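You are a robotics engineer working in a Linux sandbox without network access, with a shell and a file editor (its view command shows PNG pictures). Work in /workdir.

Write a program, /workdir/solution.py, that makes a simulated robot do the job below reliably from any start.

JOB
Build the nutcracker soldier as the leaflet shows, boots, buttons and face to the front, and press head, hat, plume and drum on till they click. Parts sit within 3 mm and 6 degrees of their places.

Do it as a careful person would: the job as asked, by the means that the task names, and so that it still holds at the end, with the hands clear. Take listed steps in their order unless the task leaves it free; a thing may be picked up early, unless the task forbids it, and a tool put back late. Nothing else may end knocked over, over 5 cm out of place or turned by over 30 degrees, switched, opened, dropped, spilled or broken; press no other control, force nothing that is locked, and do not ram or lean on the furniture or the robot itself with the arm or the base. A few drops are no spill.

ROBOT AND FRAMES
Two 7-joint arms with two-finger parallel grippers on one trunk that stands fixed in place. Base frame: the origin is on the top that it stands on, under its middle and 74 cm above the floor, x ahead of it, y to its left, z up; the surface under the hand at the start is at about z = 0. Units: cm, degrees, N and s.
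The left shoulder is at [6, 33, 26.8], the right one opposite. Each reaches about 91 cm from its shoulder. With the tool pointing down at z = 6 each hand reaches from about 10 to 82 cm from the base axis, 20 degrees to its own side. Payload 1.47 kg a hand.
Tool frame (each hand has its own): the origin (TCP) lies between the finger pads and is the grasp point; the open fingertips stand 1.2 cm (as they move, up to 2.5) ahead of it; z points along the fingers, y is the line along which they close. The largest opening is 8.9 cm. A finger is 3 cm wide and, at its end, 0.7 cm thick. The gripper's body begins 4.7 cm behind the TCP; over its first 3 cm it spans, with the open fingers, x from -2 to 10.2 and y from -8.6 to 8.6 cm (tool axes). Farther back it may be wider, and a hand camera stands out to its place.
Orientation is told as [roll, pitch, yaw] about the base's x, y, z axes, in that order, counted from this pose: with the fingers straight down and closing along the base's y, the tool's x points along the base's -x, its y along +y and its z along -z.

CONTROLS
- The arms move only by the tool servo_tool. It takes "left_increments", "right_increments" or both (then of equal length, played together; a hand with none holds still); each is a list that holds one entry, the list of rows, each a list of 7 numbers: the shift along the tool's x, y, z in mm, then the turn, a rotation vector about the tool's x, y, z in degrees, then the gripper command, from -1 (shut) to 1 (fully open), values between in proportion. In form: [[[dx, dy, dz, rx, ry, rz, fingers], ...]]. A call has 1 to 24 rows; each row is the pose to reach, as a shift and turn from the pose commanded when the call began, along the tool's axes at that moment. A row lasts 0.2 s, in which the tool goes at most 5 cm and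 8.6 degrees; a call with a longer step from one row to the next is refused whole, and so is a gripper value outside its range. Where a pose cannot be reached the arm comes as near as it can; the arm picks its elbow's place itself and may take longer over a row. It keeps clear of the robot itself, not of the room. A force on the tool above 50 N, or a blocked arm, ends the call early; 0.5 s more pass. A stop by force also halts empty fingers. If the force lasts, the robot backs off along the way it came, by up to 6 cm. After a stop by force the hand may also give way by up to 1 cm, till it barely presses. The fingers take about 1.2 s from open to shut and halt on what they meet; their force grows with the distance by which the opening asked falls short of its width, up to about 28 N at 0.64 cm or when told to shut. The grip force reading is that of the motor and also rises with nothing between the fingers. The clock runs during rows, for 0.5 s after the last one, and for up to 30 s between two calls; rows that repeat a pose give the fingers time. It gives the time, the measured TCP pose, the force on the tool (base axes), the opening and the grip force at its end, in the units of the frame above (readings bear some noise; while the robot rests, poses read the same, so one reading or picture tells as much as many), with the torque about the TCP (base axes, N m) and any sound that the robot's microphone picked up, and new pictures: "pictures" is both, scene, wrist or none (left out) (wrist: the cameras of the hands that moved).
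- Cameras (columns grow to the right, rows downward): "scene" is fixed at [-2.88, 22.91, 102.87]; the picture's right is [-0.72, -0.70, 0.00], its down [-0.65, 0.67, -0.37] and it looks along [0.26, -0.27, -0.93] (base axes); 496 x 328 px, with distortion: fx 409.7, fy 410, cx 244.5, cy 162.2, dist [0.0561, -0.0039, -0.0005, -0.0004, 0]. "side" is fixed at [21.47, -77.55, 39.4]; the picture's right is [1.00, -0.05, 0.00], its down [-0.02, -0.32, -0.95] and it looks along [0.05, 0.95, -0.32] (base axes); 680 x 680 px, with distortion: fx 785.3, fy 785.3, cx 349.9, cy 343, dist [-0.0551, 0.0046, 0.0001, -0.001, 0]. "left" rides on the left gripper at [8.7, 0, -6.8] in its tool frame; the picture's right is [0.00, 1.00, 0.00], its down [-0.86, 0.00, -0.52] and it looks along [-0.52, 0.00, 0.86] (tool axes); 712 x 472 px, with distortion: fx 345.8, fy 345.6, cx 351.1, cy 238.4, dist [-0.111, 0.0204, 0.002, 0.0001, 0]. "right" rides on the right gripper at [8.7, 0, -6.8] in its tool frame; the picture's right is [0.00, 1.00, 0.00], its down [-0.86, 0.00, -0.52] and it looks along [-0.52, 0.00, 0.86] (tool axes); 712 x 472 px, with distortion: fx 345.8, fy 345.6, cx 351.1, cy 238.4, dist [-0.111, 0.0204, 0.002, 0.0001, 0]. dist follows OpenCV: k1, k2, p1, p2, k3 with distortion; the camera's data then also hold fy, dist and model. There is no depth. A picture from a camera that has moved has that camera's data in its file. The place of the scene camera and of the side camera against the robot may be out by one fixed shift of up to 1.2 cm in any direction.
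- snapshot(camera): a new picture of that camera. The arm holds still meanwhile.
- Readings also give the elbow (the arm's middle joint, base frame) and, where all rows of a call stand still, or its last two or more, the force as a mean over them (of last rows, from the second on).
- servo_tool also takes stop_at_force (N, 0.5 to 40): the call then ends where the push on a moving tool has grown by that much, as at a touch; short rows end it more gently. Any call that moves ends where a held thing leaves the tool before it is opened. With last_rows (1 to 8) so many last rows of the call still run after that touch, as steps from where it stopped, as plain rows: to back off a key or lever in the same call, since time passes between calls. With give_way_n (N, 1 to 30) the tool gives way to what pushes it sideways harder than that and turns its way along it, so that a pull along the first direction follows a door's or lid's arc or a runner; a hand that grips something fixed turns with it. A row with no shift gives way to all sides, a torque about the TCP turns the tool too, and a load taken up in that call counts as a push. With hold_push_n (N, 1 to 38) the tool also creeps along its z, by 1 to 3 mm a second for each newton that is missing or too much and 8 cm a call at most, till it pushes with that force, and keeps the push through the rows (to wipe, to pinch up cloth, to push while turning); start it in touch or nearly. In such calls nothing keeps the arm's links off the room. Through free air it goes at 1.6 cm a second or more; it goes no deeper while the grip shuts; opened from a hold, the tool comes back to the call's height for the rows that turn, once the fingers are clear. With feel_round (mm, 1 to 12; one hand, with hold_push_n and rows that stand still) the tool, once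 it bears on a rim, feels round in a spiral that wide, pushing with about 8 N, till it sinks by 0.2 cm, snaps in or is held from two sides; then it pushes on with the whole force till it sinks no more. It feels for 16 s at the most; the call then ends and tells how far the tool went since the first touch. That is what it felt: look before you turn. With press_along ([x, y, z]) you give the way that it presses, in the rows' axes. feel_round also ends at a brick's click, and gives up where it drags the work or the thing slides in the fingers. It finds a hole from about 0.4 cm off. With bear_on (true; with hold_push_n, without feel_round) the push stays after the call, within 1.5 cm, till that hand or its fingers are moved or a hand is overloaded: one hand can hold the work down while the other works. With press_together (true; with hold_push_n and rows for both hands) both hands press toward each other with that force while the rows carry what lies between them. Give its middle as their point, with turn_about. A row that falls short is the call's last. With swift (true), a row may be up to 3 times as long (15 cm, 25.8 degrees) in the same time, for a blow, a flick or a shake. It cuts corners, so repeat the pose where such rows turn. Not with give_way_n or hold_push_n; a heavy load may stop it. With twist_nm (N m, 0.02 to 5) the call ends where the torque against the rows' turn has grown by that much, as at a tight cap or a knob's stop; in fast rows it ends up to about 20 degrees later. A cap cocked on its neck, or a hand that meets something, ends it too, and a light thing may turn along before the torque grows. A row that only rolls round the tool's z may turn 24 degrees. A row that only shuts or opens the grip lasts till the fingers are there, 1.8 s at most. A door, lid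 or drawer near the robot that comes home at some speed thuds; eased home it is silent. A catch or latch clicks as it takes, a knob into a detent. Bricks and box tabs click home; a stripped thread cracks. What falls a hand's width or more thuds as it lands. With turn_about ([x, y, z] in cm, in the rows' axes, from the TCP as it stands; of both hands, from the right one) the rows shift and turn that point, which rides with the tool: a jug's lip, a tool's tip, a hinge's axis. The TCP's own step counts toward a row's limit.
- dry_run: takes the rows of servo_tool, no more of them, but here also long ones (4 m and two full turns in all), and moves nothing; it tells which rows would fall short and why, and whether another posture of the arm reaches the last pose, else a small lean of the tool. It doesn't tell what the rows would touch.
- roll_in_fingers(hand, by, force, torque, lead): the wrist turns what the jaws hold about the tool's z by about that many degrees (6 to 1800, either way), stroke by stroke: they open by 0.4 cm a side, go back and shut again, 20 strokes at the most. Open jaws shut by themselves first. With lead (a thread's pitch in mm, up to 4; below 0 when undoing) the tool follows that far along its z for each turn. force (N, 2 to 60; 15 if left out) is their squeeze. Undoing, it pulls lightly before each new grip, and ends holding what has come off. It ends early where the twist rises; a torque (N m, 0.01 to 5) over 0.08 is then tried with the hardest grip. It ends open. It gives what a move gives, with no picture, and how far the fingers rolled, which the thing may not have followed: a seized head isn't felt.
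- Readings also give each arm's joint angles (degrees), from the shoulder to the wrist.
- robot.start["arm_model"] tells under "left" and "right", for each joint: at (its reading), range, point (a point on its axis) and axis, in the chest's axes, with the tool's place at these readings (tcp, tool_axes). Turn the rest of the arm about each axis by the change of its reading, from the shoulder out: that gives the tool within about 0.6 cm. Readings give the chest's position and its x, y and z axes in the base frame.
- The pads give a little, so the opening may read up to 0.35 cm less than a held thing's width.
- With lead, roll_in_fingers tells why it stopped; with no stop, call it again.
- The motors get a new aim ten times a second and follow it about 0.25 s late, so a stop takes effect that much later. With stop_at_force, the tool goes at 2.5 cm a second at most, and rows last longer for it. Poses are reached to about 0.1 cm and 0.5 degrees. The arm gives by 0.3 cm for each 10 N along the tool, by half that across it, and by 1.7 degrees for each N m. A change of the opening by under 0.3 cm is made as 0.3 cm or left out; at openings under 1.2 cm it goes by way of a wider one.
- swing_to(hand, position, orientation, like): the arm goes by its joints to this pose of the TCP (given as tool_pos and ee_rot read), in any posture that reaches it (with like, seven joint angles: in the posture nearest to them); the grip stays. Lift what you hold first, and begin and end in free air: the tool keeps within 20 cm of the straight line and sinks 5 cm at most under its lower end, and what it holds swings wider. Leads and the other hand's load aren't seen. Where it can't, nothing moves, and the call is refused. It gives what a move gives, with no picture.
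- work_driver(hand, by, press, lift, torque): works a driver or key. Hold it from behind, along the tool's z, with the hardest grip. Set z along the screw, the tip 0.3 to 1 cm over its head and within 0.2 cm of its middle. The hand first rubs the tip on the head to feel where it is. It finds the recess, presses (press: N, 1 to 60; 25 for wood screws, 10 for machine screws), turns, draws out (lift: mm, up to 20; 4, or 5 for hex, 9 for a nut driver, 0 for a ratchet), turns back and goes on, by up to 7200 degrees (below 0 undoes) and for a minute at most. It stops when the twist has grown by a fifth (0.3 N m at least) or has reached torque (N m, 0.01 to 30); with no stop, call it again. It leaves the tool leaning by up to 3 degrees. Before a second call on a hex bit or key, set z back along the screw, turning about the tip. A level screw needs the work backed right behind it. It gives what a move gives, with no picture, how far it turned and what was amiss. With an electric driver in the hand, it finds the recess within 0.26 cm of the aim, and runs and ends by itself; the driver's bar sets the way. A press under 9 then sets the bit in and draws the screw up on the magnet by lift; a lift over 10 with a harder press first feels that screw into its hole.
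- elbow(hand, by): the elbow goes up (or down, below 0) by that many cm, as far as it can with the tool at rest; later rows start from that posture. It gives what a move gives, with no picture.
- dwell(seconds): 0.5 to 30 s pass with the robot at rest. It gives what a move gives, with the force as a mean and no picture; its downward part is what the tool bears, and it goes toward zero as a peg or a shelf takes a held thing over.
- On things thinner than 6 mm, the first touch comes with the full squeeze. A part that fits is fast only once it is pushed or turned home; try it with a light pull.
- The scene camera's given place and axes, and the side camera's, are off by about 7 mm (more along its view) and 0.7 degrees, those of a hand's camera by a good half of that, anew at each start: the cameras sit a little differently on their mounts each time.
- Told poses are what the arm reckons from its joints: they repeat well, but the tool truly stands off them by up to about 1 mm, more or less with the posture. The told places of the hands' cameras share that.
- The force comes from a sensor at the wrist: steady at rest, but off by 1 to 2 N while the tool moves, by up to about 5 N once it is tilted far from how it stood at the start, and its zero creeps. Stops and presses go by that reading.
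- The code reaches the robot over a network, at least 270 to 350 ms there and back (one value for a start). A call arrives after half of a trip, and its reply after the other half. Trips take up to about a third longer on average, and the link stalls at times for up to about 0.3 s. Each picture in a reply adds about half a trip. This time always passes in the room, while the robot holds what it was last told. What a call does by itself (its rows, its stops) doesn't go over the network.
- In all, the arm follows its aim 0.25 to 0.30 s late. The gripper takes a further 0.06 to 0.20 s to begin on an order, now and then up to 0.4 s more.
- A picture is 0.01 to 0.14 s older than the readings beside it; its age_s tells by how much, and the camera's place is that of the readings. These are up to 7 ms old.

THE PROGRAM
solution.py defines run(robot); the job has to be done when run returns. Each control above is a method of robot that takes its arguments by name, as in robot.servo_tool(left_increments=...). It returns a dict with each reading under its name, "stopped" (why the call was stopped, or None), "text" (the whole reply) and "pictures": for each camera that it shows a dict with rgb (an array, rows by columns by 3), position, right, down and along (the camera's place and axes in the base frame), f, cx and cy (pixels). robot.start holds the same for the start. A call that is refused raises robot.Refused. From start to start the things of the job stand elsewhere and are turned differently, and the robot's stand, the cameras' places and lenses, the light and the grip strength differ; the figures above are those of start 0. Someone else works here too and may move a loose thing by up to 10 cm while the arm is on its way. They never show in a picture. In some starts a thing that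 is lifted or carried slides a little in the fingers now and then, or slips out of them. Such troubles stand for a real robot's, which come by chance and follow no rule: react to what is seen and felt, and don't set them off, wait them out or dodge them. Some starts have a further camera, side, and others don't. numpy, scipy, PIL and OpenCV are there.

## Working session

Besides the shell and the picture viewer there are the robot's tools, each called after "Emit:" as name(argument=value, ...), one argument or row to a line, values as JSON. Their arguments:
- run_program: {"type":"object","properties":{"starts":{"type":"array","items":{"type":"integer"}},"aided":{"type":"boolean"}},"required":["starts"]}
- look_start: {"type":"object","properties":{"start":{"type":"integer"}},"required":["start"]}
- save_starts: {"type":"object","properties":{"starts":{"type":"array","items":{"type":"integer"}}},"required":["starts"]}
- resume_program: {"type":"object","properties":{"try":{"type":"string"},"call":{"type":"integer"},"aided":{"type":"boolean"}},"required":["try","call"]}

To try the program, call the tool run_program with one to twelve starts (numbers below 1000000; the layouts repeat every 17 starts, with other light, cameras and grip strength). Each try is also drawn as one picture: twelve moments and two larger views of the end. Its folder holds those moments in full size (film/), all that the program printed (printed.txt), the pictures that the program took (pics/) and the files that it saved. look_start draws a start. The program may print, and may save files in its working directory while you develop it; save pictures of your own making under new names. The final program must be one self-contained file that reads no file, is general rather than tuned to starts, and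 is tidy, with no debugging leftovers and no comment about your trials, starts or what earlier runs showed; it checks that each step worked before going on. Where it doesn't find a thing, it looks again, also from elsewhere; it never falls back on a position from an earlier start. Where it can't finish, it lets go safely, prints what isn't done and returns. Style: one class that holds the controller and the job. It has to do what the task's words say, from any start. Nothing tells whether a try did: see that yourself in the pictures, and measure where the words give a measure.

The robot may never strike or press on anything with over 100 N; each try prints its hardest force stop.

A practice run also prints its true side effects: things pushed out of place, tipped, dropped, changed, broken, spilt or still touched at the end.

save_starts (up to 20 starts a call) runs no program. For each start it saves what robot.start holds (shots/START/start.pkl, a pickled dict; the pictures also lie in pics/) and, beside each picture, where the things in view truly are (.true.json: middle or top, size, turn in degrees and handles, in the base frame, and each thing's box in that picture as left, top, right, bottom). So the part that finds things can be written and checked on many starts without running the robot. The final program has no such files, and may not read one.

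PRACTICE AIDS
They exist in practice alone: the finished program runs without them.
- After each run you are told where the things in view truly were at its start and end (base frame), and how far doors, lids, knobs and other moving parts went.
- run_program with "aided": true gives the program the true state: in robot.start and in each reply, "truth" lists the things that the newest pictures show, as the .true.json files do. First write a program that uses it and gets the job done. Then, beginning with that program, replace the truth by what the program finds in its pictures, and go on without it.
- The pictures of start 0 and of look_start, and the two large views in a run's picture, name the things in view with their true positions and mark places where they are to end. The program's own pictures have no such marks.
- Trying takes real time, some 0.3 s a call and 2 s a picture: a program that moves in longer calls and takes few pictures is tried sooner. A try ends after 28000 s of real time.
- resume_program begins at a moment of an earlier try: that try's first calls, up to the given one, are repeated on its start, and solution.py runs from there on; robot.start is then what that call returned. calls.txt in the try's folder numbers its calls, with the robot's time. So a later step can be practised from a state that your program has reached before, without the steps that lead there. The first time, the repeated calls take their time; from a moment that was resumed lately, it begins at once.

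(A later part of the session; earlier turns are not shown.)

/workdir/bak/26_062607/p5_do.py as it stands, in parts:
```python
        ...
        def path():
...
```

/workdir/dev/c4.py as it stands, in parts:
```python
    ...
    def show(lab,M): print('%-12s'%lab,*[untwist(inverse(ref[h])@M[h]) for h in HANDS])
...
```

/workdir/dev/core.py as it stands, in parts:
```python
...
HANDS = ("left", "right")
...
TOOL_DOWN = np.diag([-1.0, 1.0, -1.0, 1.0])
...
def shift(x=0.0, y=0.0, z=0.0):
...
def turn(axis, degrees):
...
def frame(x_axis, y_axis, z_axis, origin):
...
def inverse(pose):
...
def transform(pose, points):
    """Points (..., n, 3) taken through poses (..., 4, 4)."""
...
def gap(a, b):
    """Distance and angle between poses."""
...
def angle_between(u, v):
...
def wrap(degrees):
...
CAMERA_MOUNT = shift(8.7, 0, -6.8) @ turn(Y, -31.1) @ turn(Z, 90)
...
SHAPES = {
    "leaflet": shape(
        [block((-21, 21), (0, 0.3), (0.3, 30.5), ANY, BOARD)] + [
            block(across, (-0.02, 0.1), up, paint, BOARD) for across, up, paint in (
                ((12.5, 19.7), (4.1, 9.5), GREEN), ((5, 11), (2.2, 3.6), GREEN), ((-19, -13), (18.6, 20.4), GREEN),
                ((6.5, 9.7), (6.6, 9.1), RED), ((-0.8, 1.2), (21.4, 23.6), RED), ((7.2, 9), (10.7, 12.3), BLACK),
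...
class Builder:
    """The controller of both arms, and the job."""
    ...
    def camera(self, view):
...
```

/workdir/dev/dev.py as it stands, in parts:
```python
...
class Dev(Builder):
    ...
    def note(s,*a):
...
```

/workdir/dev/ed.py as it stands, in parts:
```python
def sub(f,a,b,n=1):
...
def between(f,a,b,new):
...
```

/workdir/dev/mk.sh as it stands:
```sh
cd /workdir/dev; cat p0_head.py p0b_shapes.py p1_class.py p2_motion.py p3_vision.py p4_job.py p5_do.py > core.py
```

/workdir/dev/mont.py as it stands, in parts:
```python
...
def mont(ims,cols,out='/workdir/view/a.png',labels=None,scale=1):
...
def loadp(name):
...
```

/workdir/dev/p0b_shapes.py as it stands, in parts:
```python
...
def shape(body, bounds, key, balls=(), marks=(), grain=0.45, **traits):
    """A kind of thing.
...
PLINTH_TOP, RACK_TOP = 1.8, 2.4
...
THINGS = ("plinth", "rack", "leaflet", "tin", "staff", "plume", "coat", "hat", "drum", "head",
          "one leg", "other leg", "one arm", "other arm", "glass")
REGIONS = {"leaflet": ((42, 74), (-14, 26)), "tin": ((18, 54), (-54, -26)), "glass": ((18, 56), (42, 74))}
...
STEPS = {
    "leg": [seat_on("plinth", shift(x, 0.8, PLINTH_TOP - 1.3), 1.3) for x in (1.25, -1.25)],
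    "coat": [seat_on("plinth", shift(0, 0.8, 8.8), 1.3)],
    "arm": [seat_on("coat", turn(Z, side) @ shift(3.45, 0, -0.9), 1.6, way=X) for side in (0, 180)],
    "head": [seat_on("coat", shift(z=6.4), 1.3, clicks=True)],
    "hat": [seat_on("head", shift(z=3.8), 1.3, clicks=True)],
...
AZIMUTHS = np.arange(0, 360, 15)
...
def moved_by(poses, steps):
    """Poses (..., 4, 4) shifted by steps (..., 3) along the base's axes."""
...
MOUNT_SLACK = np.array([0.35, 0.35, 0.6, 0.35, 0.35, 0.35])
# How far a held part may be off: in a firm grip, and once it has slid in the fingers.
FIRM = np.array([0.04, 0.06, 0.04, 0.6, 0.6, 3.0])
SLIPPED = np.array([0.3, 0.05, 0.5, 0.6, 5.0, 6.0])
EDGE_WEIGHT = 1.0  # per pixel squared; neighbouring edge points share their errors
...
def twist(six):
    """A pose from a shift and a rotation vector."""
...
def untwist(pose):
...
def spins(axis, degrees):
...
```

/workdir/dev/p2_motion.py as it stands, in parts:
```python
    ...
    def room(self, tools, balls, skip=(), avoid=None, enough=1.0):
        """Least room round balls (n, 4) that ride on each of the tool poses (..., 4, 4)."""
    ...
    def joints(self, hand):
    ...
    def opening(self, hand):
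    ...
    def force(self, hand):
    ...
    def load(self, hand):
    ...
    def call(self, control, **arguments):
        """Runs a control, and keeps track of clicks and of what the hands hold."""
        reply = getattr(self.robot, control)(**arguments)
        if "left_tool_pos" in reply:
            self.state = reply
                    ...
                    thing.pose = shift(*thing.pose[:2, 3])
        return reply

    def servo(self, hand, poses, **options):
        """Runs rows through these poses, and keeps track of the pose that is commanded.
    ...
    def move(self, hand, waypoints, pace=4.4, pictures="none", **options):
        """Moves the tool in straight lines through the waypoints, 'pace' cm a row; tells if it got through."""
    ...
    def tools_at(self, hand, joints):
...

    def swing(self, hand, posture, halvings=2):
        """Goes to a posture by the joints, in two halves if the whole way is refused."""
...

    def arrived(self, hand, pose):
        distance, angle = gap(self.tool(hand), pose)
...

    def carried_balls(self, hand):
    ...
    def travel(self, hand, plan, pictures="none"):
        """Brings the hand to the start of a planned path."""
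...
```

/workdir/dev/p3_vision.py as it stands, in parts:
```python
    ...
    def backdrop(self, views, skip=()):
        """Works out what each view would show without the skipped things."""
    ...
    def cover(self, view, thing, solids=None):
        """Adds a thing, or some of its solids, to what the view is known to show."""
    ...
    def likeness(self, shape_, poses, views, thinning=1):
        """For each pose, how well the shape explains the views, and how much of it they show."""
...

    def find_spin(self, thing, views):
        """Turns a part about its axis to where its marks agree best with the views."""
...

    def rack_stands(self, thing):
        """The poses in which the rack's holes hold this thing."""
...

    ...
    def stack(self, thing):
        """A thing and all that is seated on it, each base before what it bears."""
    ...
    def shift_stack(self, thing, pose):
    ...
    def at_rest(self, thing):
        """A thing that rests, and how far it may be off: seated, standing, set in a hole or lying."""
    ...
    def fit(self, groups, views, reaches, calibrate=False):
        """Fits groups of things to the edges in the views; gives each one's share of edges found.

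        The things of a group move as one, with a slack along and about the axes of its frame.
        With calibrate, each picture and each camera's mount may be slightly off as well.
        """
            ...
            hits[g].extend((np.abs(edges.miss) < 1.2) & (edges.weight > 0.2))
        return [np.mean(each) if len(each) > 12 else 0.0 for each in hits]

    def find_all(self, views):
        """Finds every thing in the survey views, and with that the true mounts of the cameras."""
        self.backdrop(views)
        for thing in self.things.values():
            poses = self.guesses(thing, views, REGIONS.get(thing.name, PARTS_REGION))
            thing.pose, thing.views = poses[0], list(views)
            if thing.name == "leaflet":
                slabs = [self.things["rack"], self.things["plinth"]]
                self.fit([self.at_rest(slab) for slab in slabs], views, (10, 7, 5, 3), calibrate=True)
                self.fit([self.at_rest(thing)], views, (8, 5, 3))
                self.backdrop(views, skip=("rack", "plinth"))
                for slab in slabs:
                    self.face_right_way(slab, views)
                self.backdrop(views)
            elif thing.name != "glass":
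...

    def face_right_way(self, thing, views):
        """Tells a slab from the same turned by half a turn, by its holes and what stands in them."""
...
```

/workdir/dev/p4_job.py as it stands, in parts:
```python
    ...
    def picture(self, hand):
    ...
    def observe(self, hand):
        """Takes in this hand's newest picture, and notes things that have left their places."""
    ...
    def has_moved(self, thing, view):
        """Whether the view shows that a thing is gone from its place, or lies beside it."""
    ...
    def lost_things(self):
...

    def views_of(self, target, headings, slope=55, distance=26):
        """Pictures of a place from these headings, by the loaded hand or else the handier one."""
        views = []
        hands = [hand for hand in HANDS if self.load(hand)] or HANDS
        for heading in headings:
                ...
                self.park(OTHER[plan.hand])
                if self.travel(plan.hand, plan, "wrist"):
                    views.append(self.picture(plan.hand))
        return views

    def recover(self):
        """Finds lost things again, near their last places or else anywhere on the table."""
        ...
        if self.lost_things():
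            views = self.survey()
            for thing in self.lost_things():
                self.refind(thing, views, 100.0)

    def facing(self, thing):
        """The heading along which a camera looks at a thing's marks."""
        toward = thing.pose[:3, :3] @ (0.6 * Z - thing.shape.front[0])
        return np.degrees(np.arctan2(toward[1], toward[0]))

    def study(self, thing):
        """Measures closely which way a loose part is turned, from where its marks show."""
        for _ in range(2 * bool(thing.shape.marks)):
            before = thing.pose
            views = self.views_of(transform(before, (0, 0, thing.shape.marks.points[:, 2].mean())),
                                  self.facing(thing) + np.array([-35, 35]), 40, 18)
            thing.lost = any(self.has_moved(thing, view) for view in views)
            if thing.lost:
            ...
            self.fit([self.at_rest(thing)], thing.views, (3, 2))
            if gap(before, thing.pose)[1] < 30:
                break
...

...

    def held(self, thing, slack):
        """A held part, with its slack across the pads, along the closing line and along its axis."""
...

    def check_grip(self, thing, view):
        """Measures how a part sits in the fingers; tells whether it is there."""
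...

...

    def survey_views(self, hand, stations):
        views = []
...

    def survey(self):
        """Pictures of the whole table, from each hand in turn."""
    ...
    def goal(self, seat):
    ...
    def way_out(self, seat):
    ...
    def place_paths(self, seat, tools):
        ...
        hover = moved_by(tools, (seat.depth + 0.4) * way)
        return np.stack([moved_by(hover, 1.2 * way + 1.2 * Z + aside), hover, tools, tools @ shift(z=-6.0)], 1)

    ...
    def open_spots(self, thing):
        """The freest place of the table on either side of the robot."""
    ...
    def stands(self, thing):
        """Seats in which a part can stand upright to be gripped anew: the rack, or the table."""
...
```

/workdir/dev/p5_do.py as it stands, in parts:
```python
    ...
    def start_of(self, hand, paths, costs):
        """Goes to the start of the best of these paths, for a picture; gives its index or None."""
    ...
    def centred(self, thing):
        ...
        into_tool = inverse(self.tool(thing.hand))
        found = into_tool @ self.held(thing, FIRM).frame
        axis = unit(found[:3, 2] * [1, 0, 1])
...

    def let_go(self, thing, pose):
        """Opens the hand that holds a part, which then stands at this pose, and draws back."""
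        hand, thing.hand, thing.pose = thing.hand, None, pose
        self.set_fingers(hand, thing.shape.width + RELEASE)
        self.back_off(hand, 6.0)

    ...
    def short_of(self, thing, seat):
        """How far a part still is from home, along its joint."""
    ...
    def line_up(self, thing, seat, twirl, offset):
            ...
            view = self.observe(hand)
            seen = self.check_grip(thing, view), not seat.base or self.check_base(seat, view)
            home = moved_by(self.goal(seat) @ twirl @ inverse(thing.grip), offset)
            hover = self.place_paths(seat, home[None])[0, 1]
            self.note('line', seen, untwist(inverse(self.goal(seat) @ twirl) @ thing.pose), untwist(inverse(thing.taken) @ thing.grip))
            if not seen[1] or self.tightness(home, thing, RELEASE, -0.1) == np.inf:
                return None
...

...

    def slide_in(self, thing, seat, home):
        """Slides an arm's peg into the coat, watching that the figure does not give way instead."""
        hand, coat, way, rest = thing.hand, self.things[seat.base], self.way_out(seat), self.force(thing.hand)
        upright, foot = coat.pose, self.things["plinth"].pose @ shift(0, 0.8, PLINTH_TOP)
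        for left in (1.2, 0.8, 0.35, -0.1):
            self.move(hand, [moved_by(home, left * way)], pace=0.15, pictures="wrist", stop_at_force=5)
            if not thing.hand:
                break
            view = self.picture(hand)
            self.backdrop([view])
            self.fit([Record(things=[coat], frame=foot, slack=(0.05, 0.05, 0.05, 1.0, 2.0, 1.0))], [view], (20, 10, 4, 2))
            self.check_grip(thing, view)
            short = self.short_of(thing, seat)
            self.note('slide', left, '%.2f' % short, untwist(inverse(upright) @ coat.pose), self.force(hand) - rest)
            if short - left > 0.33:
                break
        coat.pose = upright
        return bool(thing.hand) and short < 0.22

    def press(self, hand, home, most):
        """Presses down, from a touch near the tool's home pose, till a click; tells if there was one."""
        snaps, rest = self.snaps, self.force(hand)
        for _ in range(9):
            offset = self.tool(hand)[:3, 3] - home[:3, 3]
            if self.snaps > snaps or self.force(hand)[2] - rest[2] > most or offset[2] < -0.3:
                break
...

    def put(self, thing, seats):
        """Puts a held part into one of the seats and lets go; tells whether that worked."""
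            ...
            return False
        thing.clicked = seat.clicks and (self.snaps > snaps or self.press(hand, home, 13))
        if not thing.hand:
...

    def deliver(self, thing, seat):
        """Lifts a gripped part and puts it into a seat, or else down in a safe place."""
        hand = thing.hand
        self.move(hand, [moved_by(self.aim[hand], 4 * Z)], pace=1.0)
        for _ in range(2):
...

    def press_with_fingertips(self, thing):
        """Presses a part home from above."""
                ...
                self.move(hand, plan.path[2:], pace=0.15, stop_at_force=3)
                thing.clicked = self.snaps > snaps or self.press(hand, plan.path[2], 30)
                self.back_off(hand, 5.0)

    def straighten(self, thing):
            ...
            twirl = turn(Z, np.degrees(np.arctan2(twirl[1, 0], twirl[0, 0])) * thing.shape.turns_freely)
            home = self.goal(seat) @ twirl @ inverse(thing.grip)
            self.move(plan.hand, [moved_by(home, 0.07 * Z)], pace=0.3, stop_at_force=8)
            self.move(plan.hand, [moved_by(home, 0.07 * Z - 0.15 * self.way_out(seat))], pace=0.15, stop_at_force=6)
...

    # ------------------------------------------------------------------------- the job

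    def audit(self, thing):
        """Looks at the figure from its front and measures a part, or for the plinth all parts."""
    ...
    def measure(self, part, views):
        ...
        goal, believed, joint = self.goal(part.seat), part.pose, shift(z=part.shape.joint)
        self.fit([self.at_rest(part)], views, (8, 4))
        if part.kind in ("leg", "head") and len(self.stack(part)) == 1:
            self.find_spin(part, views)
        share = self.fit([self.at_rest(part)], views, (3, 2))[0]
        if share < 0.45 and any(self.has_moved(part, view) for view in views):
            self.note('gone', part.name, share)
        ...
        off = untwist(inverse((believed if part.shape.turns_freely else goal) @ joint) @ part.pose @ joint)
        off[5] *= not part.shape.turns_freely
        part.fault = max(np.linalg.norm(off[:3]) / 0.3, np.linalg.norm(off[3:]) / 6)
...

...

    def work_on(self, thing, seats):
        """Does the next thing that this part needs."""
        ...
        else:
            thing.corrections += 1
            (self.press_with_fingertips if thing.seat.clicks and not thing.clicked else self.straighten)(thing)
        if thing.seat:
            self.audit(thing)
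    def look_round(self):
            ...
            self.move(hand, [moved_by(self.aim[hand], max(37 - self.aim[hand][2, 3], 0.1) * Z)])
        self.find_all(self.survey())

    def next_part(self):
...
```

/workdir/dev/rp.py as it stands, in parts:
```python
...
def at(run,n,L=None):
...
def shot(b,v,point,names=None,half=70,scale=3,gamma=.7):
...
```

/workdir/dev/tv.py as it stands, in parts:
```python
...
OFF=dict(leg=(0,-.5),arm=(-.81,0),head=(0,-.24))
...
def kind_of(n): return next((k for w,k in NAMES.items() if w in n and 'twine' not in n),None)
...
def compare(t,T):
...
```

View /workdir/view/a.png

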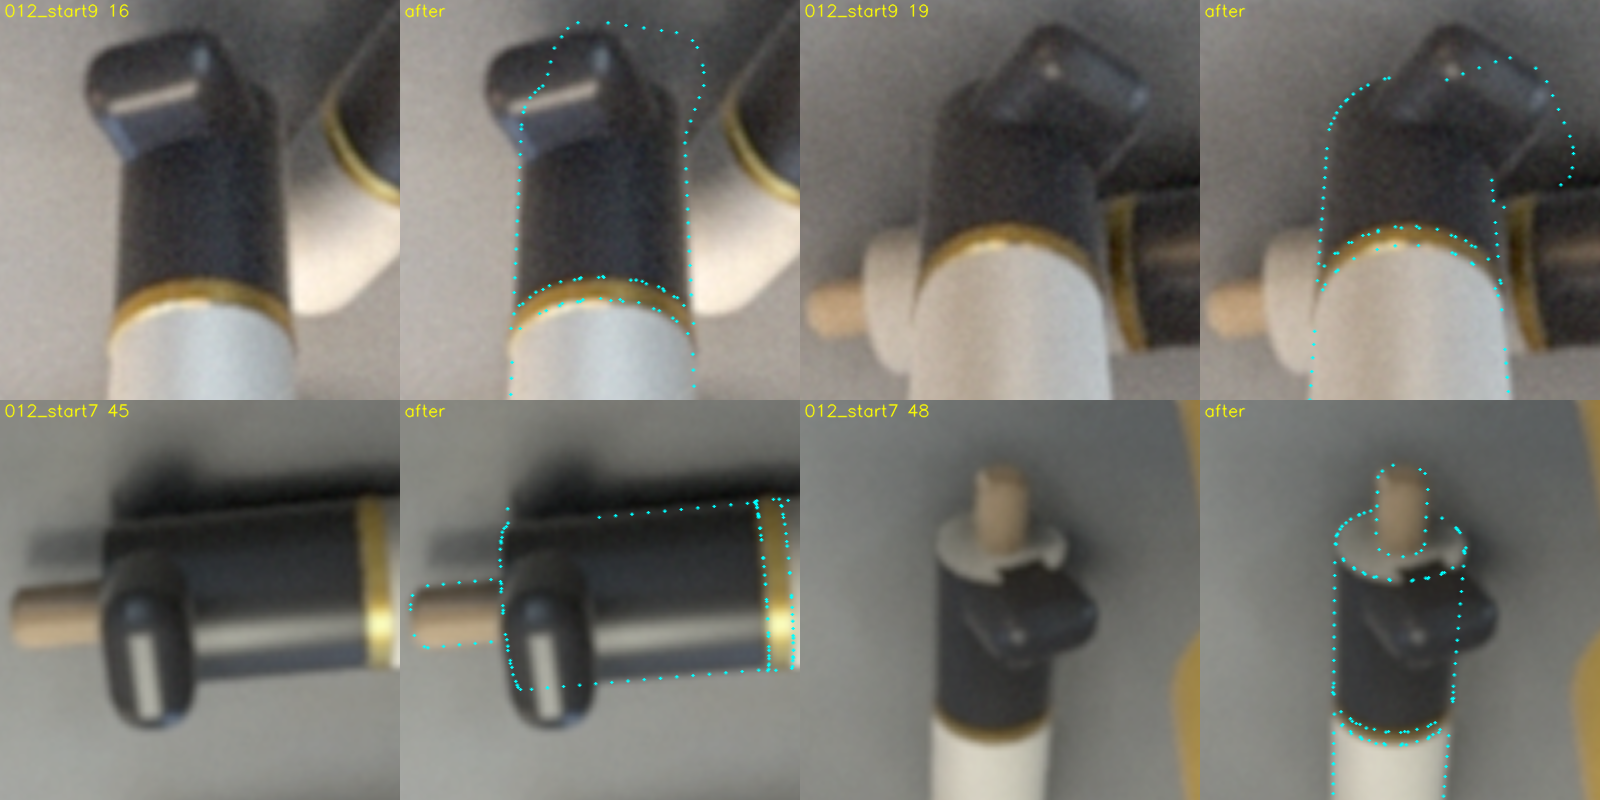

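```bash
cd /workdir/dev; sh bak.sh; cat ed.py; cat > e4.py <<'EOF'
from ed import *
# ---- shapes
sub('p0b_shapes.py','''# How far a held part may be off: in a firm grip, and once it has slid in the fingers.
FIRM = np.array([0.04, 0.06, 0.04, 0.6, 0.6, 3.0])
''','''# How far a held part may be off: when just taken, in a firm grip, and once it has slid in the fingers.
TAKEN = np.array([0.12, 0.06, 0.08, 0.6, 0.6, 5.0])
FIRM = np.array([0.03, 0.03, 0.03, 0.3, 0.3, 1.0])
''')
# ---- motion
between('p2_motion.py','''        for thing in self.things.values():
            if thing.hand:
                thing.pose = self.tool''','''        return reply

    def servo''','''        for thing in self.things.values():
            if thing.hand:
                self.shift_stack(thing, self.tool(thing.hand) @ thing.grip)
                if self.opening(thing.hand) < max(0.4 * thing.shape.width, thing.shape.width - 0.8):
                    self.note('DROPPED', thing.name)
                    thing.hand, thing.seat, thing.lost = None, None, True
                    thing.pose = shift(*thing.pose[:2, 3])
''')
between('p2_motion.py','    def swing(self','    def arrived','''    def swing(self, hand, posture):
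        """Goes to a posture by the joints. Where that is refused, rows take the tool part of the way."""
        pose = self.tools_at(hand, posture[None])[0]
        angles = Rotation.from_matrix((pose @ TOOL_DOWN)[:3, :3]).as_euler("xyz", degrees=True)
        for share in (0.35, 0.5, 1.0):
            try:
                self.call("swing_to", hand=hand, position=pose[:3, 3].tolist(),
                          orientation=angles.tolist(), like=posture.tolist())
                break
            except self.robot.Refused:
                steps = np.outer(np.linspace(0, share, 9)[1:], posture - self.joints(hand))
                self.move(hand, self.tools_at(hand, self.joints(hand) + steps))
        there = self.arrived(hand, pose)
        self.aim[hand], self.landings[hand] = (pose, 5) if there else (self.tool(hand), 1)
        return there

''')
# ---- vision
between('p3_vision.py','    def find_spin','    def rack_stands','''    def find_spin(self, thing, views, grouping):
        """Fits a part as it is, and turned about its axis to where the colours of its marks show.

        Shadows can look like marks, so the edges decide. Gives the share of them that is found.
        """
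        poses = [thing.pose]
        if thing.shape.marks:
            self.backdrop(views, skip=[thing.name])
            for view in views:
                self.cover(view, thing, thing.shape.body)
            turned = thing.pose @ spins(Z, np.arange(0, 360, 3))
            merit = ndimage.gaussian_filter1d(self.likeness(thing.shape.marks, turned, views)[0], 0.7, mode="wrap")
            peaks = np.flatnonzero(merit == ndimage.maximum_filter1d(merit, 15, mode="wrap"))
            poses += [turned[k] for k in peaks[np.argsort(-merit[peaks])[:2]]
                      if merit[k] > merit[0] + 20 and 1 < k < len(turned) - 1]
        results = []
        for pose in poses:
            self.shift_stack(thing, pose)
            group = grouping(thing)
            share = self.fit([group], views, (4, 3, 2))[0]
            results.append((group.score - 3 * bool(results), share, thing.pose))
        _, share, pose = max(results, key=lambda result: result[0])
        self.shift_stack(thing, pose)
        return share

''')
sub('p3_vision.py','''        return [np.mean(each) if len(each) > 12 else 0.0 for each in hits]''','''        for group, each in zip(groups, hits):
            group.score = 1.5 * sum(each) - 0.5 * len(each)
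        return [np.mean(each) if len(each) > 12 else 0.0 for each in hits]''')
sub('p3_vision.py','''        The things of a group move as one, with a slack along and about the axes of its frame.
        With calibrate,''','''        The things of a group move as one, with a slack along and about the axes of its frame,
        and the group is given a score, which counts the edges found against those missed.
        With calibrate,''')
between('p3_vision.py','''        for thing in self.things.values():
            if thing.kind in STEPS:
                self.find_spin''','    def face_right_way','''        for thing in self.things.values():
            if thing.kind in STEPS:
                self.find_spin(thing, views, self.at_rest)
        self.calibrate(views, (3, 2))

    def calibrate(self, views, reaches):
        """Fits the mounts of the cameras together with the places of the things."""
        known = [thing for thing in self.things.values() if thing.name not in REGIONS and not thing.lost]
        self.fit([self.at_rest(thing) for thing in known], views, reaches, calibrate=True)

''')
# ---- job
f='p4_job.py'
sub(f,'''    def views_of(self, target, headings, slope=55, distance=26):
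        """Pictures of a place from these headings, by the loaded hand or else the handier one."""
        views = []
        hands = [hand for hand in HANDS if self.load(hand)] or HANDS''','''    def views_of(self, target, headings, slope=55, distance=26, hands=HANDS):
        """Pictures of a place from these headings, by the loaded hand or else the handier one."""
        views = []
        hands = [hand for hand in HANDS if self.load(hand)] or hands''')
sub(f,'''                if self.travel(plan.hand, plan, "wrist"):
                    views.append(self.picture(plan.hand))
        return views

    def recover''','''                if self.travel(plan.hand, plan, "wrist"):
                    views.append(self.observe(plan.hand))
        return views

    def recover''')
between(f,'            thing.lost = any(self.has_moved(thing, view) for view in views)','            if gap(before, thing.pose)[1] < 30:','''            thing.lost |= any(self.has_moved(thing, view) for view in views)
            if thing.lost:
                return
            thing.views = views if len(views) > 1 else thing.views + views
            self.fit([self.at_rest(thing)], thing.views, (6, 3))
            self.find_spin(thing, thing.views, self.at_rest)
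''')
sub(f,'    def held(self, thing, slack):','    def held(self, thing, slack=TAKEN):')
between(f,'    def check_grip','    def survey_views','''    def measure_grip(self, thing):
        """Measures how a part that was just taken sits in the fingers, which may have rolled it."""
        view = self.picture(thing.hand)
        self.backdrop([view])
        self.fit([self.held(thing, TAKEN * [1, 1, 1, 1, 1, 0.01])], [view], (6, 3))
        if self.find_spin(thing, [view], self.held) > 0.6:
            thing.taken = inverse(self.tool(thing.hand)) @ thing.pose
        self.note('grip', untwist(inverse(thing.grip) @ thing.taken))
        self.check_grip(thing, view)

    def check_grip(self, thing, view):
        """Measures whether a part has slid in the fingers, unless other things hide much of it."""
        tool, shown = self.tool(thing.hand), []
        for skip in (THINGS, [thing.name]):
            self.backdrop([view], skip)
            shown.append(self.likeness(thing.shape, thing.pose[None], [view])[1][0])
        if shown[1] < 0.7 * shown[0]:
            self.note('hidden', '%.2f' % (shown[1] / shown[0]))
            return
        before = thing.pose = tool @ thing.taken
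        firm, pivot = self.held(thing, FIRM), self.held(thing).frame
        share = self.fit([firm], [view], (4, 3, 2))[0]
        thing.grip = inverse(tool) @ thing.pose
        self.note('firm', '%.2f %.0f' % (share, firm.score), untwist(inverse(thing.taken) @ thing.grip))
        for scales in [(1.0, 0.4, 0.15), (3.0, 1.5, 0.6, 0.2)] * int(share < 0.85):
            steps = np.zeros(6)
            for scale in scales:
                steps = steps + np.insert(self.random.normal(size=(200, 6)), 0, 0, axis=0) * SLIPPED * scale
                poses = np.array([pivot @ twist(step) @ inverse(pivot) @ before for step in steps])
                merit, area = self.likeness(thing.shape, poses, [view], 2)
                best = np.argmax(merit / (area + 0.3 * shown[1] + 1) - 0.02 * np.sum((steps / SLIPPED / scales[0]) ** 2, 1))
                steps = steps[best]
            thing.pose = poses[best]
            loose = self.held(thing, SLIPPED)
            found = self.fit([loose], [view], (6, 3, 2))[0]
            if found > max(share + 0.12, 0.6) and loose.score > firm.score + 10:
                self.note('SLID', '%.2f %.0f' % (found, loose.score), untwist(inverse(before) @ thing.pose))
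                thing.grip = thing.taken = inverse(tool) @ thing.pose
                share, firm = found, loose
            if share > 0.65:
                break
        thing.pose = tool @ thing.grip

    def check_base(self, seat, view):
        """Measures where the base of a seat stands; tells whether it was seen.

        From above the figure hides its plinth, so there it is only shifted, not turned.
        """
        base = self.things[seat.base]
        if not base.seat:
            return self.fit([self.at_rest(base)], [view], (8, 4, 2))[0] > 0.45
        shares = [self.fit([Record(things=self.stack(thing), frame=base.pose, slack=(give, give, 0.004, 0.02, 0.02, 0.02))],
                           [view], reaches)[0]
                  for thing, give, reaches in ((self.things["plinth"], 0.2, (8, 4)), (base, 0.05, (4, 2)))]
        self.note('base', np.array(shares))
        return max(shares) > 0.45

''')
sub(f,'''        return np.stack([moved_by(hover, 1.2 * way + 1.2 * Z + aside), hover, tools, tools @ shift(z=-6.0)], 1)''',
'''        look = moved_by(hover, 2.4 * Z + aside + 4.0 * way * [1, 1, 0])
        return np.stack([look, hover, tools, tools @ shift(z=-6.0)], 1)''')
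# ---- do
f='p5_do.py'
sub(f,'self.held(thing, FIRM).frame','self.held(thing).frame')
sub(f,'''        hand, thing.hand, thing.pose = thing.hand, None, pose
''','''        hand, thing.hand = thing.hand, None
        self.shift_stack(thing, pose)
''')
sub(f,'''            seen = self.check_grip(thing, view), not seat.base or self.check_base(seat, view)
''','''            self.check_grip(thing, view)
            seen = not seat.base or self.check_base(seat, view)
''')
sub(f,"            if not seen[1] or","            if not seen or")
between(f,'    def slide_in','    def press(self','''    def slide_in(self, thing, seat, home):
        """Slides an arm's peg into the coat, watching that the figure does not give way instead.

        Tells whether it went in far enough to hold. Pulling a tight peg out again would lift the coat.
        """
        hand, coat, way, rest = thing.hand, self.things[seat.base], self.way_out(seat), self.force(thing.hand)
        upright, foot = coat.pose, self.things["plinth"].pose @ shift(0, 0.8, PLINTH_TOP)
        for left in (1.2, 0.8, 0.35, -0.1):
            self.move(hand, [moved_by(home, left * way)], pace=0.15, pictures="wrist", stop_at_force=5)
            if not thing.hand:
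                break
            view = self.picture(hand)
            self.backdrop([view])
            self.fit([Record(things=[coat], frame=foot, slack=(0.05, 0.05, 0.02, 0.5, 2.0, 0.1))], [view], (20, 10, 4, 2))
            short = self.short_of(thing, seat)
            self.note('slide', left, '%.2f' % short, untwist(inverse(upright) @ coat.pose), self.force(hand) - rest)
            if short - left > 0.33:
                break
        coat.pose = upright
        if thing.hand and 0.2 < short < 1.0:
            self.move(hand, [moved_by(home, short * way)], pace=0.15)
        return bool(thing.hand) and short < 1.0

''')
between(f,'        thing.clicked = seat.clicks and','    def deliver','''        if seat.clicks and thing.shape.turns_freely and self.snaps == snaps:
            self.press(hand, home, 13)
        if not thing.hand:
            return False
        thing.clicked, short = seat.clicks and self.snaps > snaps, self.short_of(thing, seat)
        self.let_go(thing, moved_by(self.goal(seat) @ twirl, short * (short > 0.2) * self.way_out(seat)))
        if any(seat is each for each in STEPS[thing.kind]):
            thing.seat, thing.fault, thing.corrections = seat, 0.0, 0
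        else:
            thing.lost = True
        return True

    def set_down(self, thing):
        """Lowers a held part onto the table in the open, as it hangs, and lets go."""
        hand, balls = thing.hand, self.carried_balls(thing.hand)
        tools = spins(Z, AZIMUTHS) @ self.tool(hand)
        tools[:, :3, 3] = 0
        tools[:, 2, 3] = (balls[:, 3] - transform(tools, balls[:, :3])[..., 2]).max(-1)
        tools = np.reshape([spot @ tools for spot in self.open_spots(thing)], (-1, 4, 4))
        paths = np.stack([moved_by(tools, 3 * Z), moved_by(tools, 0.5 * Z)], 1)
        self.start_of(hand, paths, np.where(self.room(paths[:, 1], balls) > 0.2, 0.0, np.inf))
        height = (transform(self.tool(hand), balls[:, :3])[:, 2] - balls[:, 3]).min()
        self.move(hand, [moved_by(self.aim[hand], -(height + 0.3) * Z)], pace=0.4, stop_at_force=3)
        self.let_go(thing, shift(*thing.pose[:2, 3])) if thing.hand else None
        thing.seat, thing.lost = None, True

''')
between(f,'        self.move(hand, [moved_by(self.aim[hand], 4 * Z)], pace=1.0)','    def press_with_fingertips','''        self.move(hand, [moved_by(self.aim[hand], 4 * Z)], pace=1.0, pictures="wrist")
        if thing.hand:
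            self.measure_grip(thing)
        for _ in range(2):
            if not thing.hand or self.put(thing, [seat]):
                return
            self.note('put failed')
            if thing.hand:
                self.move(hand, [moved_by(self.aim[hand], 1.5 * self.way_out(seat) + 3 * Z)], pace=1.0)
                self.audit(self.things["plinth"])
                self.recover()
        self.failures.append((hand, self.goal(seat) @ inverse(thing.grip)))
        if thing.hand and not self.put(thing, self.stands(thing)) and thing.hand:
            self.set_down(thing)

''')
sub(f,'''                thing.clicked = self.snaps > snaps or self.press(hand, plan.path[2], 30)
''','''                thing.clicked = self.snaps > snaps or self.press(hand, plan.path[2], 30)
                self.shift_stack(thing, moved_by(thing.pose, -thing.clicked * self.short_of(thing, thing.seat) * Z))
''')
sub(f,'''            if self.snaps > snaps or self.force(hand)[2] - rest[2] > most or offset[2] < -0.3:''','''            if self.snaps > snaps or self.force(hand)[2] - rest[2] > most or offset[2] < -0.8:''')
between(f,'            home = self.goal(seat) @ twirl @ inverse(thing.grip)\n            self.move(plan.hand','    # ------------------------------------------------------------------------- the job','''            pose = moved_by(self.goal(seat) @ twirl, seat.clicks * self.short_of(thing, seat) * Z)
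            home = moved_by(pose @ inverse(thing.grip), 0.07 * Z)
            self.move(plan.hand, [home], pace=0.3, stop_at_force=8)
            self.move(plan.hand, [moved_by(home, -0.15 * self.way_out(seat))], pace=0.15, stop_at_force=6)
            if thing.hand:
                self.let_go(thing, pose)

''')
between(f,'        self.fit([self.at_rest(part)], views, (8, 4))','        if share < 0.45 and','''        self.fit([self.at_rest(part)], views, (8, 4))
        share = (self.find_spin(part, views, self.at_rest) if part.kind in ("leg", "head") and not part.clicked
                 else self.fit([self.at_rest(part)], views, (3, 2))[0])
''')
between(f,'        off[5] *= not part.shape.turns_freely','    def work_on','''        waits = part.seat.clicks and not part.clicked
        off *= [1, 1, not waits, 1, 1, not part.shape.turns_freely]
        part.fault = max(np.linalg.norm(off[:3]) / 0.3, np.linalg.norm(off[3:]) / 6)
        part.views = list(views) if self.needs_work(part) else []
        self.note('audit', part.name, '%.2f' % share, off, '%.2f' % part.fault)
        if part.fault < 0.7 and not waits:
            self.shift_stack(part, believed if part.shape.turns_freely else goal @ turn(Z, off[5]))

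    def crooked(self, part):
        """Whether a seated part is worth a correction. The parts that others are lined up with
        are set closely while they can still be reached, and so is the head before it clicks."""
        next_one = {"leg": "coat", "coat": "head", "head": "hat"}.get(part.kind)
        limit = 0.8 if not next_one or self.things[next_one].seat else 0.45
        return part.fault > limit and part.corrections < 3 and not part.clicked

    def needs_work(self, part):
        return not part.seat or self.crooked(part) or (part.seat.clicks and not part.clicked and part.corrections < 6)

''')
sub(f,'''            thing.corrections += 1
            (self.press_with_fingertips if thing.seat.clicks and not thing.clicked else self.straighten)(thing)
''','''            (self.straighten if self.crooked(thing) else self.press_with_fingertips)(thing)
            thing.corrections += 1
''')
sub(f,'''        self.find_all(self.survey())
''','''        views = self.survey()
        self.find_all(views)
        for _ in range(3):
            if self.lost_things():
                views = []
                self.recover()
            top = transform(self.things["plinth"].pose, (0, 0, PLINTH_TOP))
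            for hand in HANDS:
                views += self.views_of(top, (0, 180), 80, 14, [hand]) + self.views_of(top, (45,), 35, 20, [hand])
            if not self.lost_things():
                break
        self.calibrate(views, (8, 4, 2, 2))
        self.note('mount', *[untwist(inverse(CAMERA_MOUNT) @ self.mount[hand]) for hand in HANDS])
''')
EOF
python e4.py && sh mk.sh && python -c "import core"
```

```text
def sub(f,a,b,n=1):
    s=open(f).read(); assert a in s,(f,a); open(f,'w').write(s.replace(a,b,n))
def between(f,a,b,new):
    s=open(f).read(); i=s.index(a); j=s.index(b,i) if b else len(s); open(f,'w').write(s[:i]+new+s[j:])
```

```bash
cd /workdir/dev; cat > e5.py <<'EOF'
from ed import *
f='p5_do.py'
between(f,'    def measure(self, part','    def crooked','''    def deviation(self, part):
        """How a seated part is off its place: the shift of its joint, its tilt and its spin."""
        joint = shift(z=part.shape.joint)
        off = inverse(self.goal(part.seat) @ joint) @ part.pose @ joint
        return off[:3, 3], angle_between(off[:3, 2], Z), np.degrees(np.arctan2(off[1, 0], off[0, 0]))

    def measure(self, part, views):
        """Finds what share of its tolerance a seated part is off its place, or that it is gone."""
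        goal, fits = self.goal(part.seat), []
        for pose in [part.pose] + [goal] * int(np.linalg.norm(self.deviation(part)[0]) > 0.15):
            self.shift_stack(part, pose)
            fits.append((self.fit([self.at_rest(part)], views, (8, 4, 2))[0], part.pose))
        share, pose = max(fits, key=lambda each: each[0])
        self.shift_stack(part, pose)
        if part.kind in ("leg", "head") and not part.clicked:
            share = self.find_spin(part, views, self.at_rest)
        if share < 0.45 and any(self.has_moved(part, view) for view in views):
            self.note('gone', part.name, share)
            for rider in self.stack(part):
                rider.seat, rider.clicked, rider.lost = None, False, True
            return
        away, tilt, spin = self.deviation(part)
        waits = part.seat.clicks and not part.clicked
        part.fault = max(np.linalg.norm(away * [1, 1, not waits]) / 0.3,
                         np.hypot(tilt, spin * (not part.shape.turns_freely)) / 6)
        part.views = list(views) if self.needs_work(part) else []
        self.note('audit', part.name, '%.2f' % share, away, 't %.1f s %.1f' % (tilt, spin * (not part.shape.turns_freely)), '%.2f' % part.fault)
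        if part.fault < 0.8 and not self.needs_work(part):
            self.shift_stack(part, goal @ turn(Z, spin))

''')
between(f,'            twirl = inverse(self.goal(seat)) @ thing.pose','            pose = moved_by(self.goal(seat) @ twirl, seat.clicks','''            twirl = turn(Z, self.deviation(thing)[2] * thing.shape.turns_freely)
''')
between(f,'        self.let_go(thing, shift(*thing.pose[:2, 3])) if thing.hand else None','        thing.seat, thing.lost = None, True\n\n    def deliver','''        if thing.hand:
            self.let_go(thing, shift(*thing.pose[:2, 3]))
''')
EOF
python e5.py && sh mk.sh && cat > q4.py <<'EOF'
from rp import *
class B(Builder):
    def note(s,*a): pass
for run,name,ns in (('012_start9','one leg',(16,19)),('012_start7','other leg',(45,48))):
    L=loadp(run); V=[]
    for n in ns: b,v,r=at(run,n,L); t=b.things[name]; V.append(v)
    p=t.pose
    for e in (0,-40,90,180):
        t.pose=p@turn(Z,e); b.backdrop(V); b.fit([b.at_rest(t)],V,(6,3)); sh=b.find_spin(t,V,b.at_rest); print(run,e,sh,untwist(inverse(p)@t.pose))
EOF
python q4.py; cat ../runs/012_start13/notes.txt | grep -c . 
```

```text
012_start9 0 0.7565217391304347 [-0.06 -0.08  0.01 -0.   -0.    0.99]
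012_start9 -40 0.7537993920972644 [ -0.06  -0.09   0.    -0.01  -0.   -31.36]
012_start9 90 0.7537993920972644 [ -0.06  -0.09   0.    -0.    -0.01 -31.36]
012_start9 180 0.7507598784194529 [ -0.06  -0.09   0.    -0.    -0.   -31.41]
012_start7 0 0.9204244031830239 [ 0.01  0.06  0.07 -0.    0.44 -3.  ]
012_start7 -40 0.8700564971751412 [   0.02    0.06    0.06   -0.48    0.17 -142.12]
012_start7 90 0.8484848484848485 [   0.01    0.04    0.06   -0.45    0.25 -100.21]
012_start7 180 0.8598901098901099 [   0.01    0.05    0.06   -0.67   -0.04 -178.1 ]
206
```

```bash
cd /workdir/dev; cat > e5.py <<'EOF'
from ed import *
between('p3_vision.py','            peaks = np.flatnonzero(merit == ndimage.maximum_filter1d','        results = []\n        for pose in poses:\n            self.shift_stack(thing, pose)\n            group','''            least = 0.35 * merit.max()
            while len(poses) < 13 and merit.max() > least:
                poses.append(turned[merit.argmax()])
                merit[(merit.argmax() + np.arange(-4, 5)) % len(merit)] = -np.inf
''')
sub('p3_vision.py','share = self.fit([group], views, (4, 3, 2))[0]\n            results.append((group.score - 3','share = self.fit([group], views, (5, 3, 2))[0]\n            results.append((group.score - 4')
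EOF
python e5.py && sh mk.sh && time python q4.py
cat > q2.py <<'EOF'
from rp import *
Builder.note=lambda *a:None
for run in sys.argv[1:]:
    L=loadp(run); last=None; out=[]
    for t,r in L[1:]:
        if not r.get('pictures') or 'truth' not in r: continue
        H=[k for k,(p,h) in r['belief'].items() if h]
        if not H: last=None; continue
        if H[0]==last or not SHAPES[H[0].split()[-1]].marks: continue
        last=H[0]
        b,v,_=at(run,r['n'],L); th=b.things[last]
        if v.hand!=th.hand: continue
        q=compare(th,r['truth'])
        if not q or q[3]['tilt']>8: continue
        th.taken=th.grip; b.measure_grip(th); e=compare(th,r['truth'])
        out.append('%s %d: %.0f>%.0f d%.2f t%.1f'%(last.split()[-1],r['n'],q[1],e[1],np.linalg.norm(e[0]),e[2]))
    print(run,' | '.join(out))
EOF
export OMP_NUM_THREADS=1 OPENBLAS_NUM_THREADS=1; python q2.py 010_start12 010_start5 012_start1 > o1 & python q2.py 012_start13 012_start7 012_start9 > o2; wait; cat o1 o2
```

```text
012_start9 0 0.7572254335260116 [-0.06 -0.08  0.01 -0.   -0.    1.  ]
012_start9 -40 0.7507246376811594 [-0.06 -0.08  0.   -0.   -0.    0.99]
012_start9 90 0.7514450867052023 [-0.06 -0.08  0.01 -0.   -0.01 12.3 ]
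012_start9 180 0.7543352601156069 [-0.06 -0.08  0.   -0.   -0.    0.94]
012_start7 0 0.9204244031830239 [ 0.01  0.06  0.07 -0.    0.44 -3.  ]
012_start7 -40 0.9153439153439153 [ 0.01  0.06  0.07 -0.01  0.44 -3.17]
012_start7 90 0.9177718832891246 [ 0.01  0.06  0.06 -0.01  0.44 -2.96]
012_start7 180 0.9126984126984127 [ 0.01  0.06  0.06 -0.    0.45 -2.75]
010_start12 leg 24: 9>1 d0.14 t0.5 | leg 59: -0>-1 d0.03 t0.2 | coat 88: 1>0 d0.10 t0.2 | arm 107: -0>0 d0.10 t0.3 | arm 131: -1>-0 d0.07 t0.2
010_start5 leg 26: 1>-1 d0.09 t0.1 | leg 43: -1>-1 d0.13 t-0.7 | coat 67: 0>0 d0.14 t0.2 | arm 86: -1>-0 d0.25 t0.5 | arm 107: 0>0 d0.13 t0.1 | head 145: -0>0 d0.08 t0.5
012_start1 leg 29: 0>-0 d0.12 t0.0 | leg 78: 0>1 d0.11 t0.3 | leg 105: 0>1 d0.04 t0.4 | coat 141: 0>-0 d0.12 t0.2 | arm 159: -1>-0 d0.10 t0.1 | arm 187: -0>-0 d0.23 t0.9 | arm 297: -0>0 d0.16 t0.9 | arm 369: -1>-0 d0.08 t0.2 | arm 396: 0>0 d0.14 t-0.6
012_start13 leg 27: 18>-1 d0.09 t0.6 | leg 55: -0>0 d0.02 t0.2 | coat 78: -1>-1 d0.10 t0.3 | arm 97: 0>-0 d0.08 t0.2 | arm 121: -14>-0 d0.10 t0.1 | head 176: -1>31 d0.23 t-0.5
012_start7 leg 25: 0>0 d0.17 t0.3 | leg 65: -47>-0 d0.08 t0.1 | leg 101: 0>0 d0.12 t0.2 | coat 129: 0>-0 d0.06 t0.4 | arm 145: -0>0 d0.10 t0.0 | arm 166: -0>0 d0.15 t0.2 | head 197: -1>-64 d0.29 t0.1
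012_start9 leg 33: -40>8 d0.21 t0.3 | leg 77: -2>-1 d0.12 t0.4 | leg 106: -0>0 d0.14 t0.5 | coat 143: -0>-0 d0.05 t0.4 | arm 163: -0>-0 d0.27 t0.7 | arm 217: -3>-0 d0.28 t0.2 | arm 252: 6>-0 d0.22 t1.1 | arm 289: 14>15 d0.51 t0.2 | arm 341: -2>-3 d0.46 t0.0 | arm 383: 13>12 d0.21 t0.9 | arm 447: -0>-3 d0.25 t-2.6
real	0m6.813s
user	0m8.676s
sys	0m0.247s
```

```bash
cd /workdir/dev; cat > q3.py <<'EOF'
from rp import *
ims=[];lab=[]
for run,n in (('012_start13',176),('012_start7',197),('010_start5',145)):
    b,v,r=at(run,n); t=b.things['head']; b.backdrop([v]); b.fit([b.held(t,TAKEN*[1,1,1,1,1,.01])],[v],(6,3)); c=transform(t.pose,(0,0,2.5))
    ims.append(shot(b,v,c,['head'],130,2)); lab.append('%s %d'%(run,n))
mont(ims,3,labels=lab)
EOF
python q3.py
```

```text
(no output)
```

View /workdir/view/a.png

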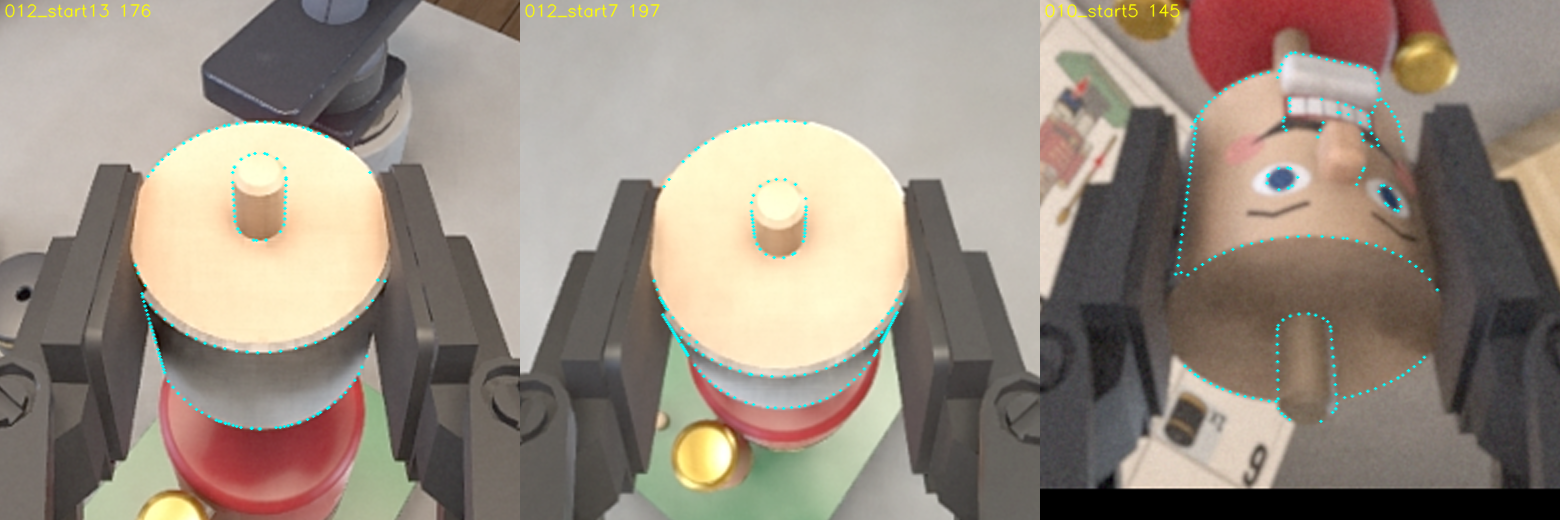

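```bash
cd /workdir/dev; cat > e5.py <<'EOF'
from ed import *
between('p4_job.py','        view = self.picture(thing.hand)\n        self.backdrop([view])\n        self.fit([self.held(thing, TAKEN','        self.note(\'grip\'','''        view = self.picture(thing.hand)
        self.backdrop([view])
        share = self.fit([self.held(thing, TAKEN * [1, 1, 1, 1, 1, 0.01])], [view], (6, 3))[0]
        eye = transform(inverse(thing.pose), self.camera(view)[:3, 3]) - [0, 0, thing.shape.holds[0]]
        front, easy = thing.shape.front
        if angle_between(eye, front) < 1.3 * easy:
            share = self.find_spin(thing, [view], self.held)
        if share > 0.6:
            thing.taken = inverse(self.tool(thing.hand)) @ thing.pose
''')
EOF
python e5.py && sh mk.sh && cat > res.py <<'EOF'
"""final truth of a run, judged in the plinth's frame"""
from rp import *
def judge(run):
    L=loadp(run); T={}
    for t,r in L[1:]:
        seen={}
        for q in r.get('truth') or []: seen.setdefault(kind_of(q['name']),[]).append(q)
        for k,v in seen.items():
            if k and len(v)>=(2 if k in('leg','arm') else 1): T[k]=v
    P=T['plinth'][0]; F=shift(*P['centre'][:2])@turn(Z,P['yaw']); G={'plinth':F}; out=[]
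    for k,seats in STEPS.items():
        for s in seats:
            G[k]=g=G[s.base]@s.offset; c=transform(g,[*OFF.get(k,(0,0)),SHAPES[k].height/2])
            q=min(T[k],key=lambda q:np.linalg.norm(c-q['centre'])); d=F[:3,:3].T@(q['centre']-c)
            y=0 if SHAPES[k].turns_freely else wrap(q['yaw']-np.degrees(np.arctan2(g[1,0],g[0,0])))
            if np.linalg.norm(d)>.17 or abs(y)>1.5 or q['tilt']>1: out.append('%s%s y%.0f t%.0f'%(k,np.round(d,1),y,q['tilt']))
    N=open(f'/workdir/runs/{run}/notes.txt').read()
    ev={w:N.count(w) for w in ('SLID','DROPPED','recover','put failed','take failed','gone','REFUSED','thud','snap') if N.count(w)}
    print(run,'n%d t%.0f'%(L[-1][1]['n'],[r['clock'] for _,r in L[1:] if 'clock' in r][-1]),ev,'; '.join(out))
if __name__=='__main__':
    for a in sys.argv[1:]:
        for f in sorted(glob.glob(f'/workdir/runs/{a}*')): judge(os.path.basename(f))
EOF
python res.py 012; cat /workdir/solution.py
```

```text
import sys
sys.path.insert(0,'/workdir/dev')
from dev import run
Traceback (most recent call last):
  File "/workdir/dev/res.py", line 22, in <module>
    for f in sorted(glob.glob(f'/workdir/runs/{a}*')): judge(os.path.basename(f))
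                                                       ~~~~~^^^^^^^^^^^^^^^^^^^^^
  File "/workdir/dev/res.py", line 13, in judge
    G[k]=g=G[s.base]@s.offset; c=transform(g,[*OFF.get(k,(0,0)),SHAPES[k].height/2])
                                               ^^^
NameError: name 'OFF' is not defined
```

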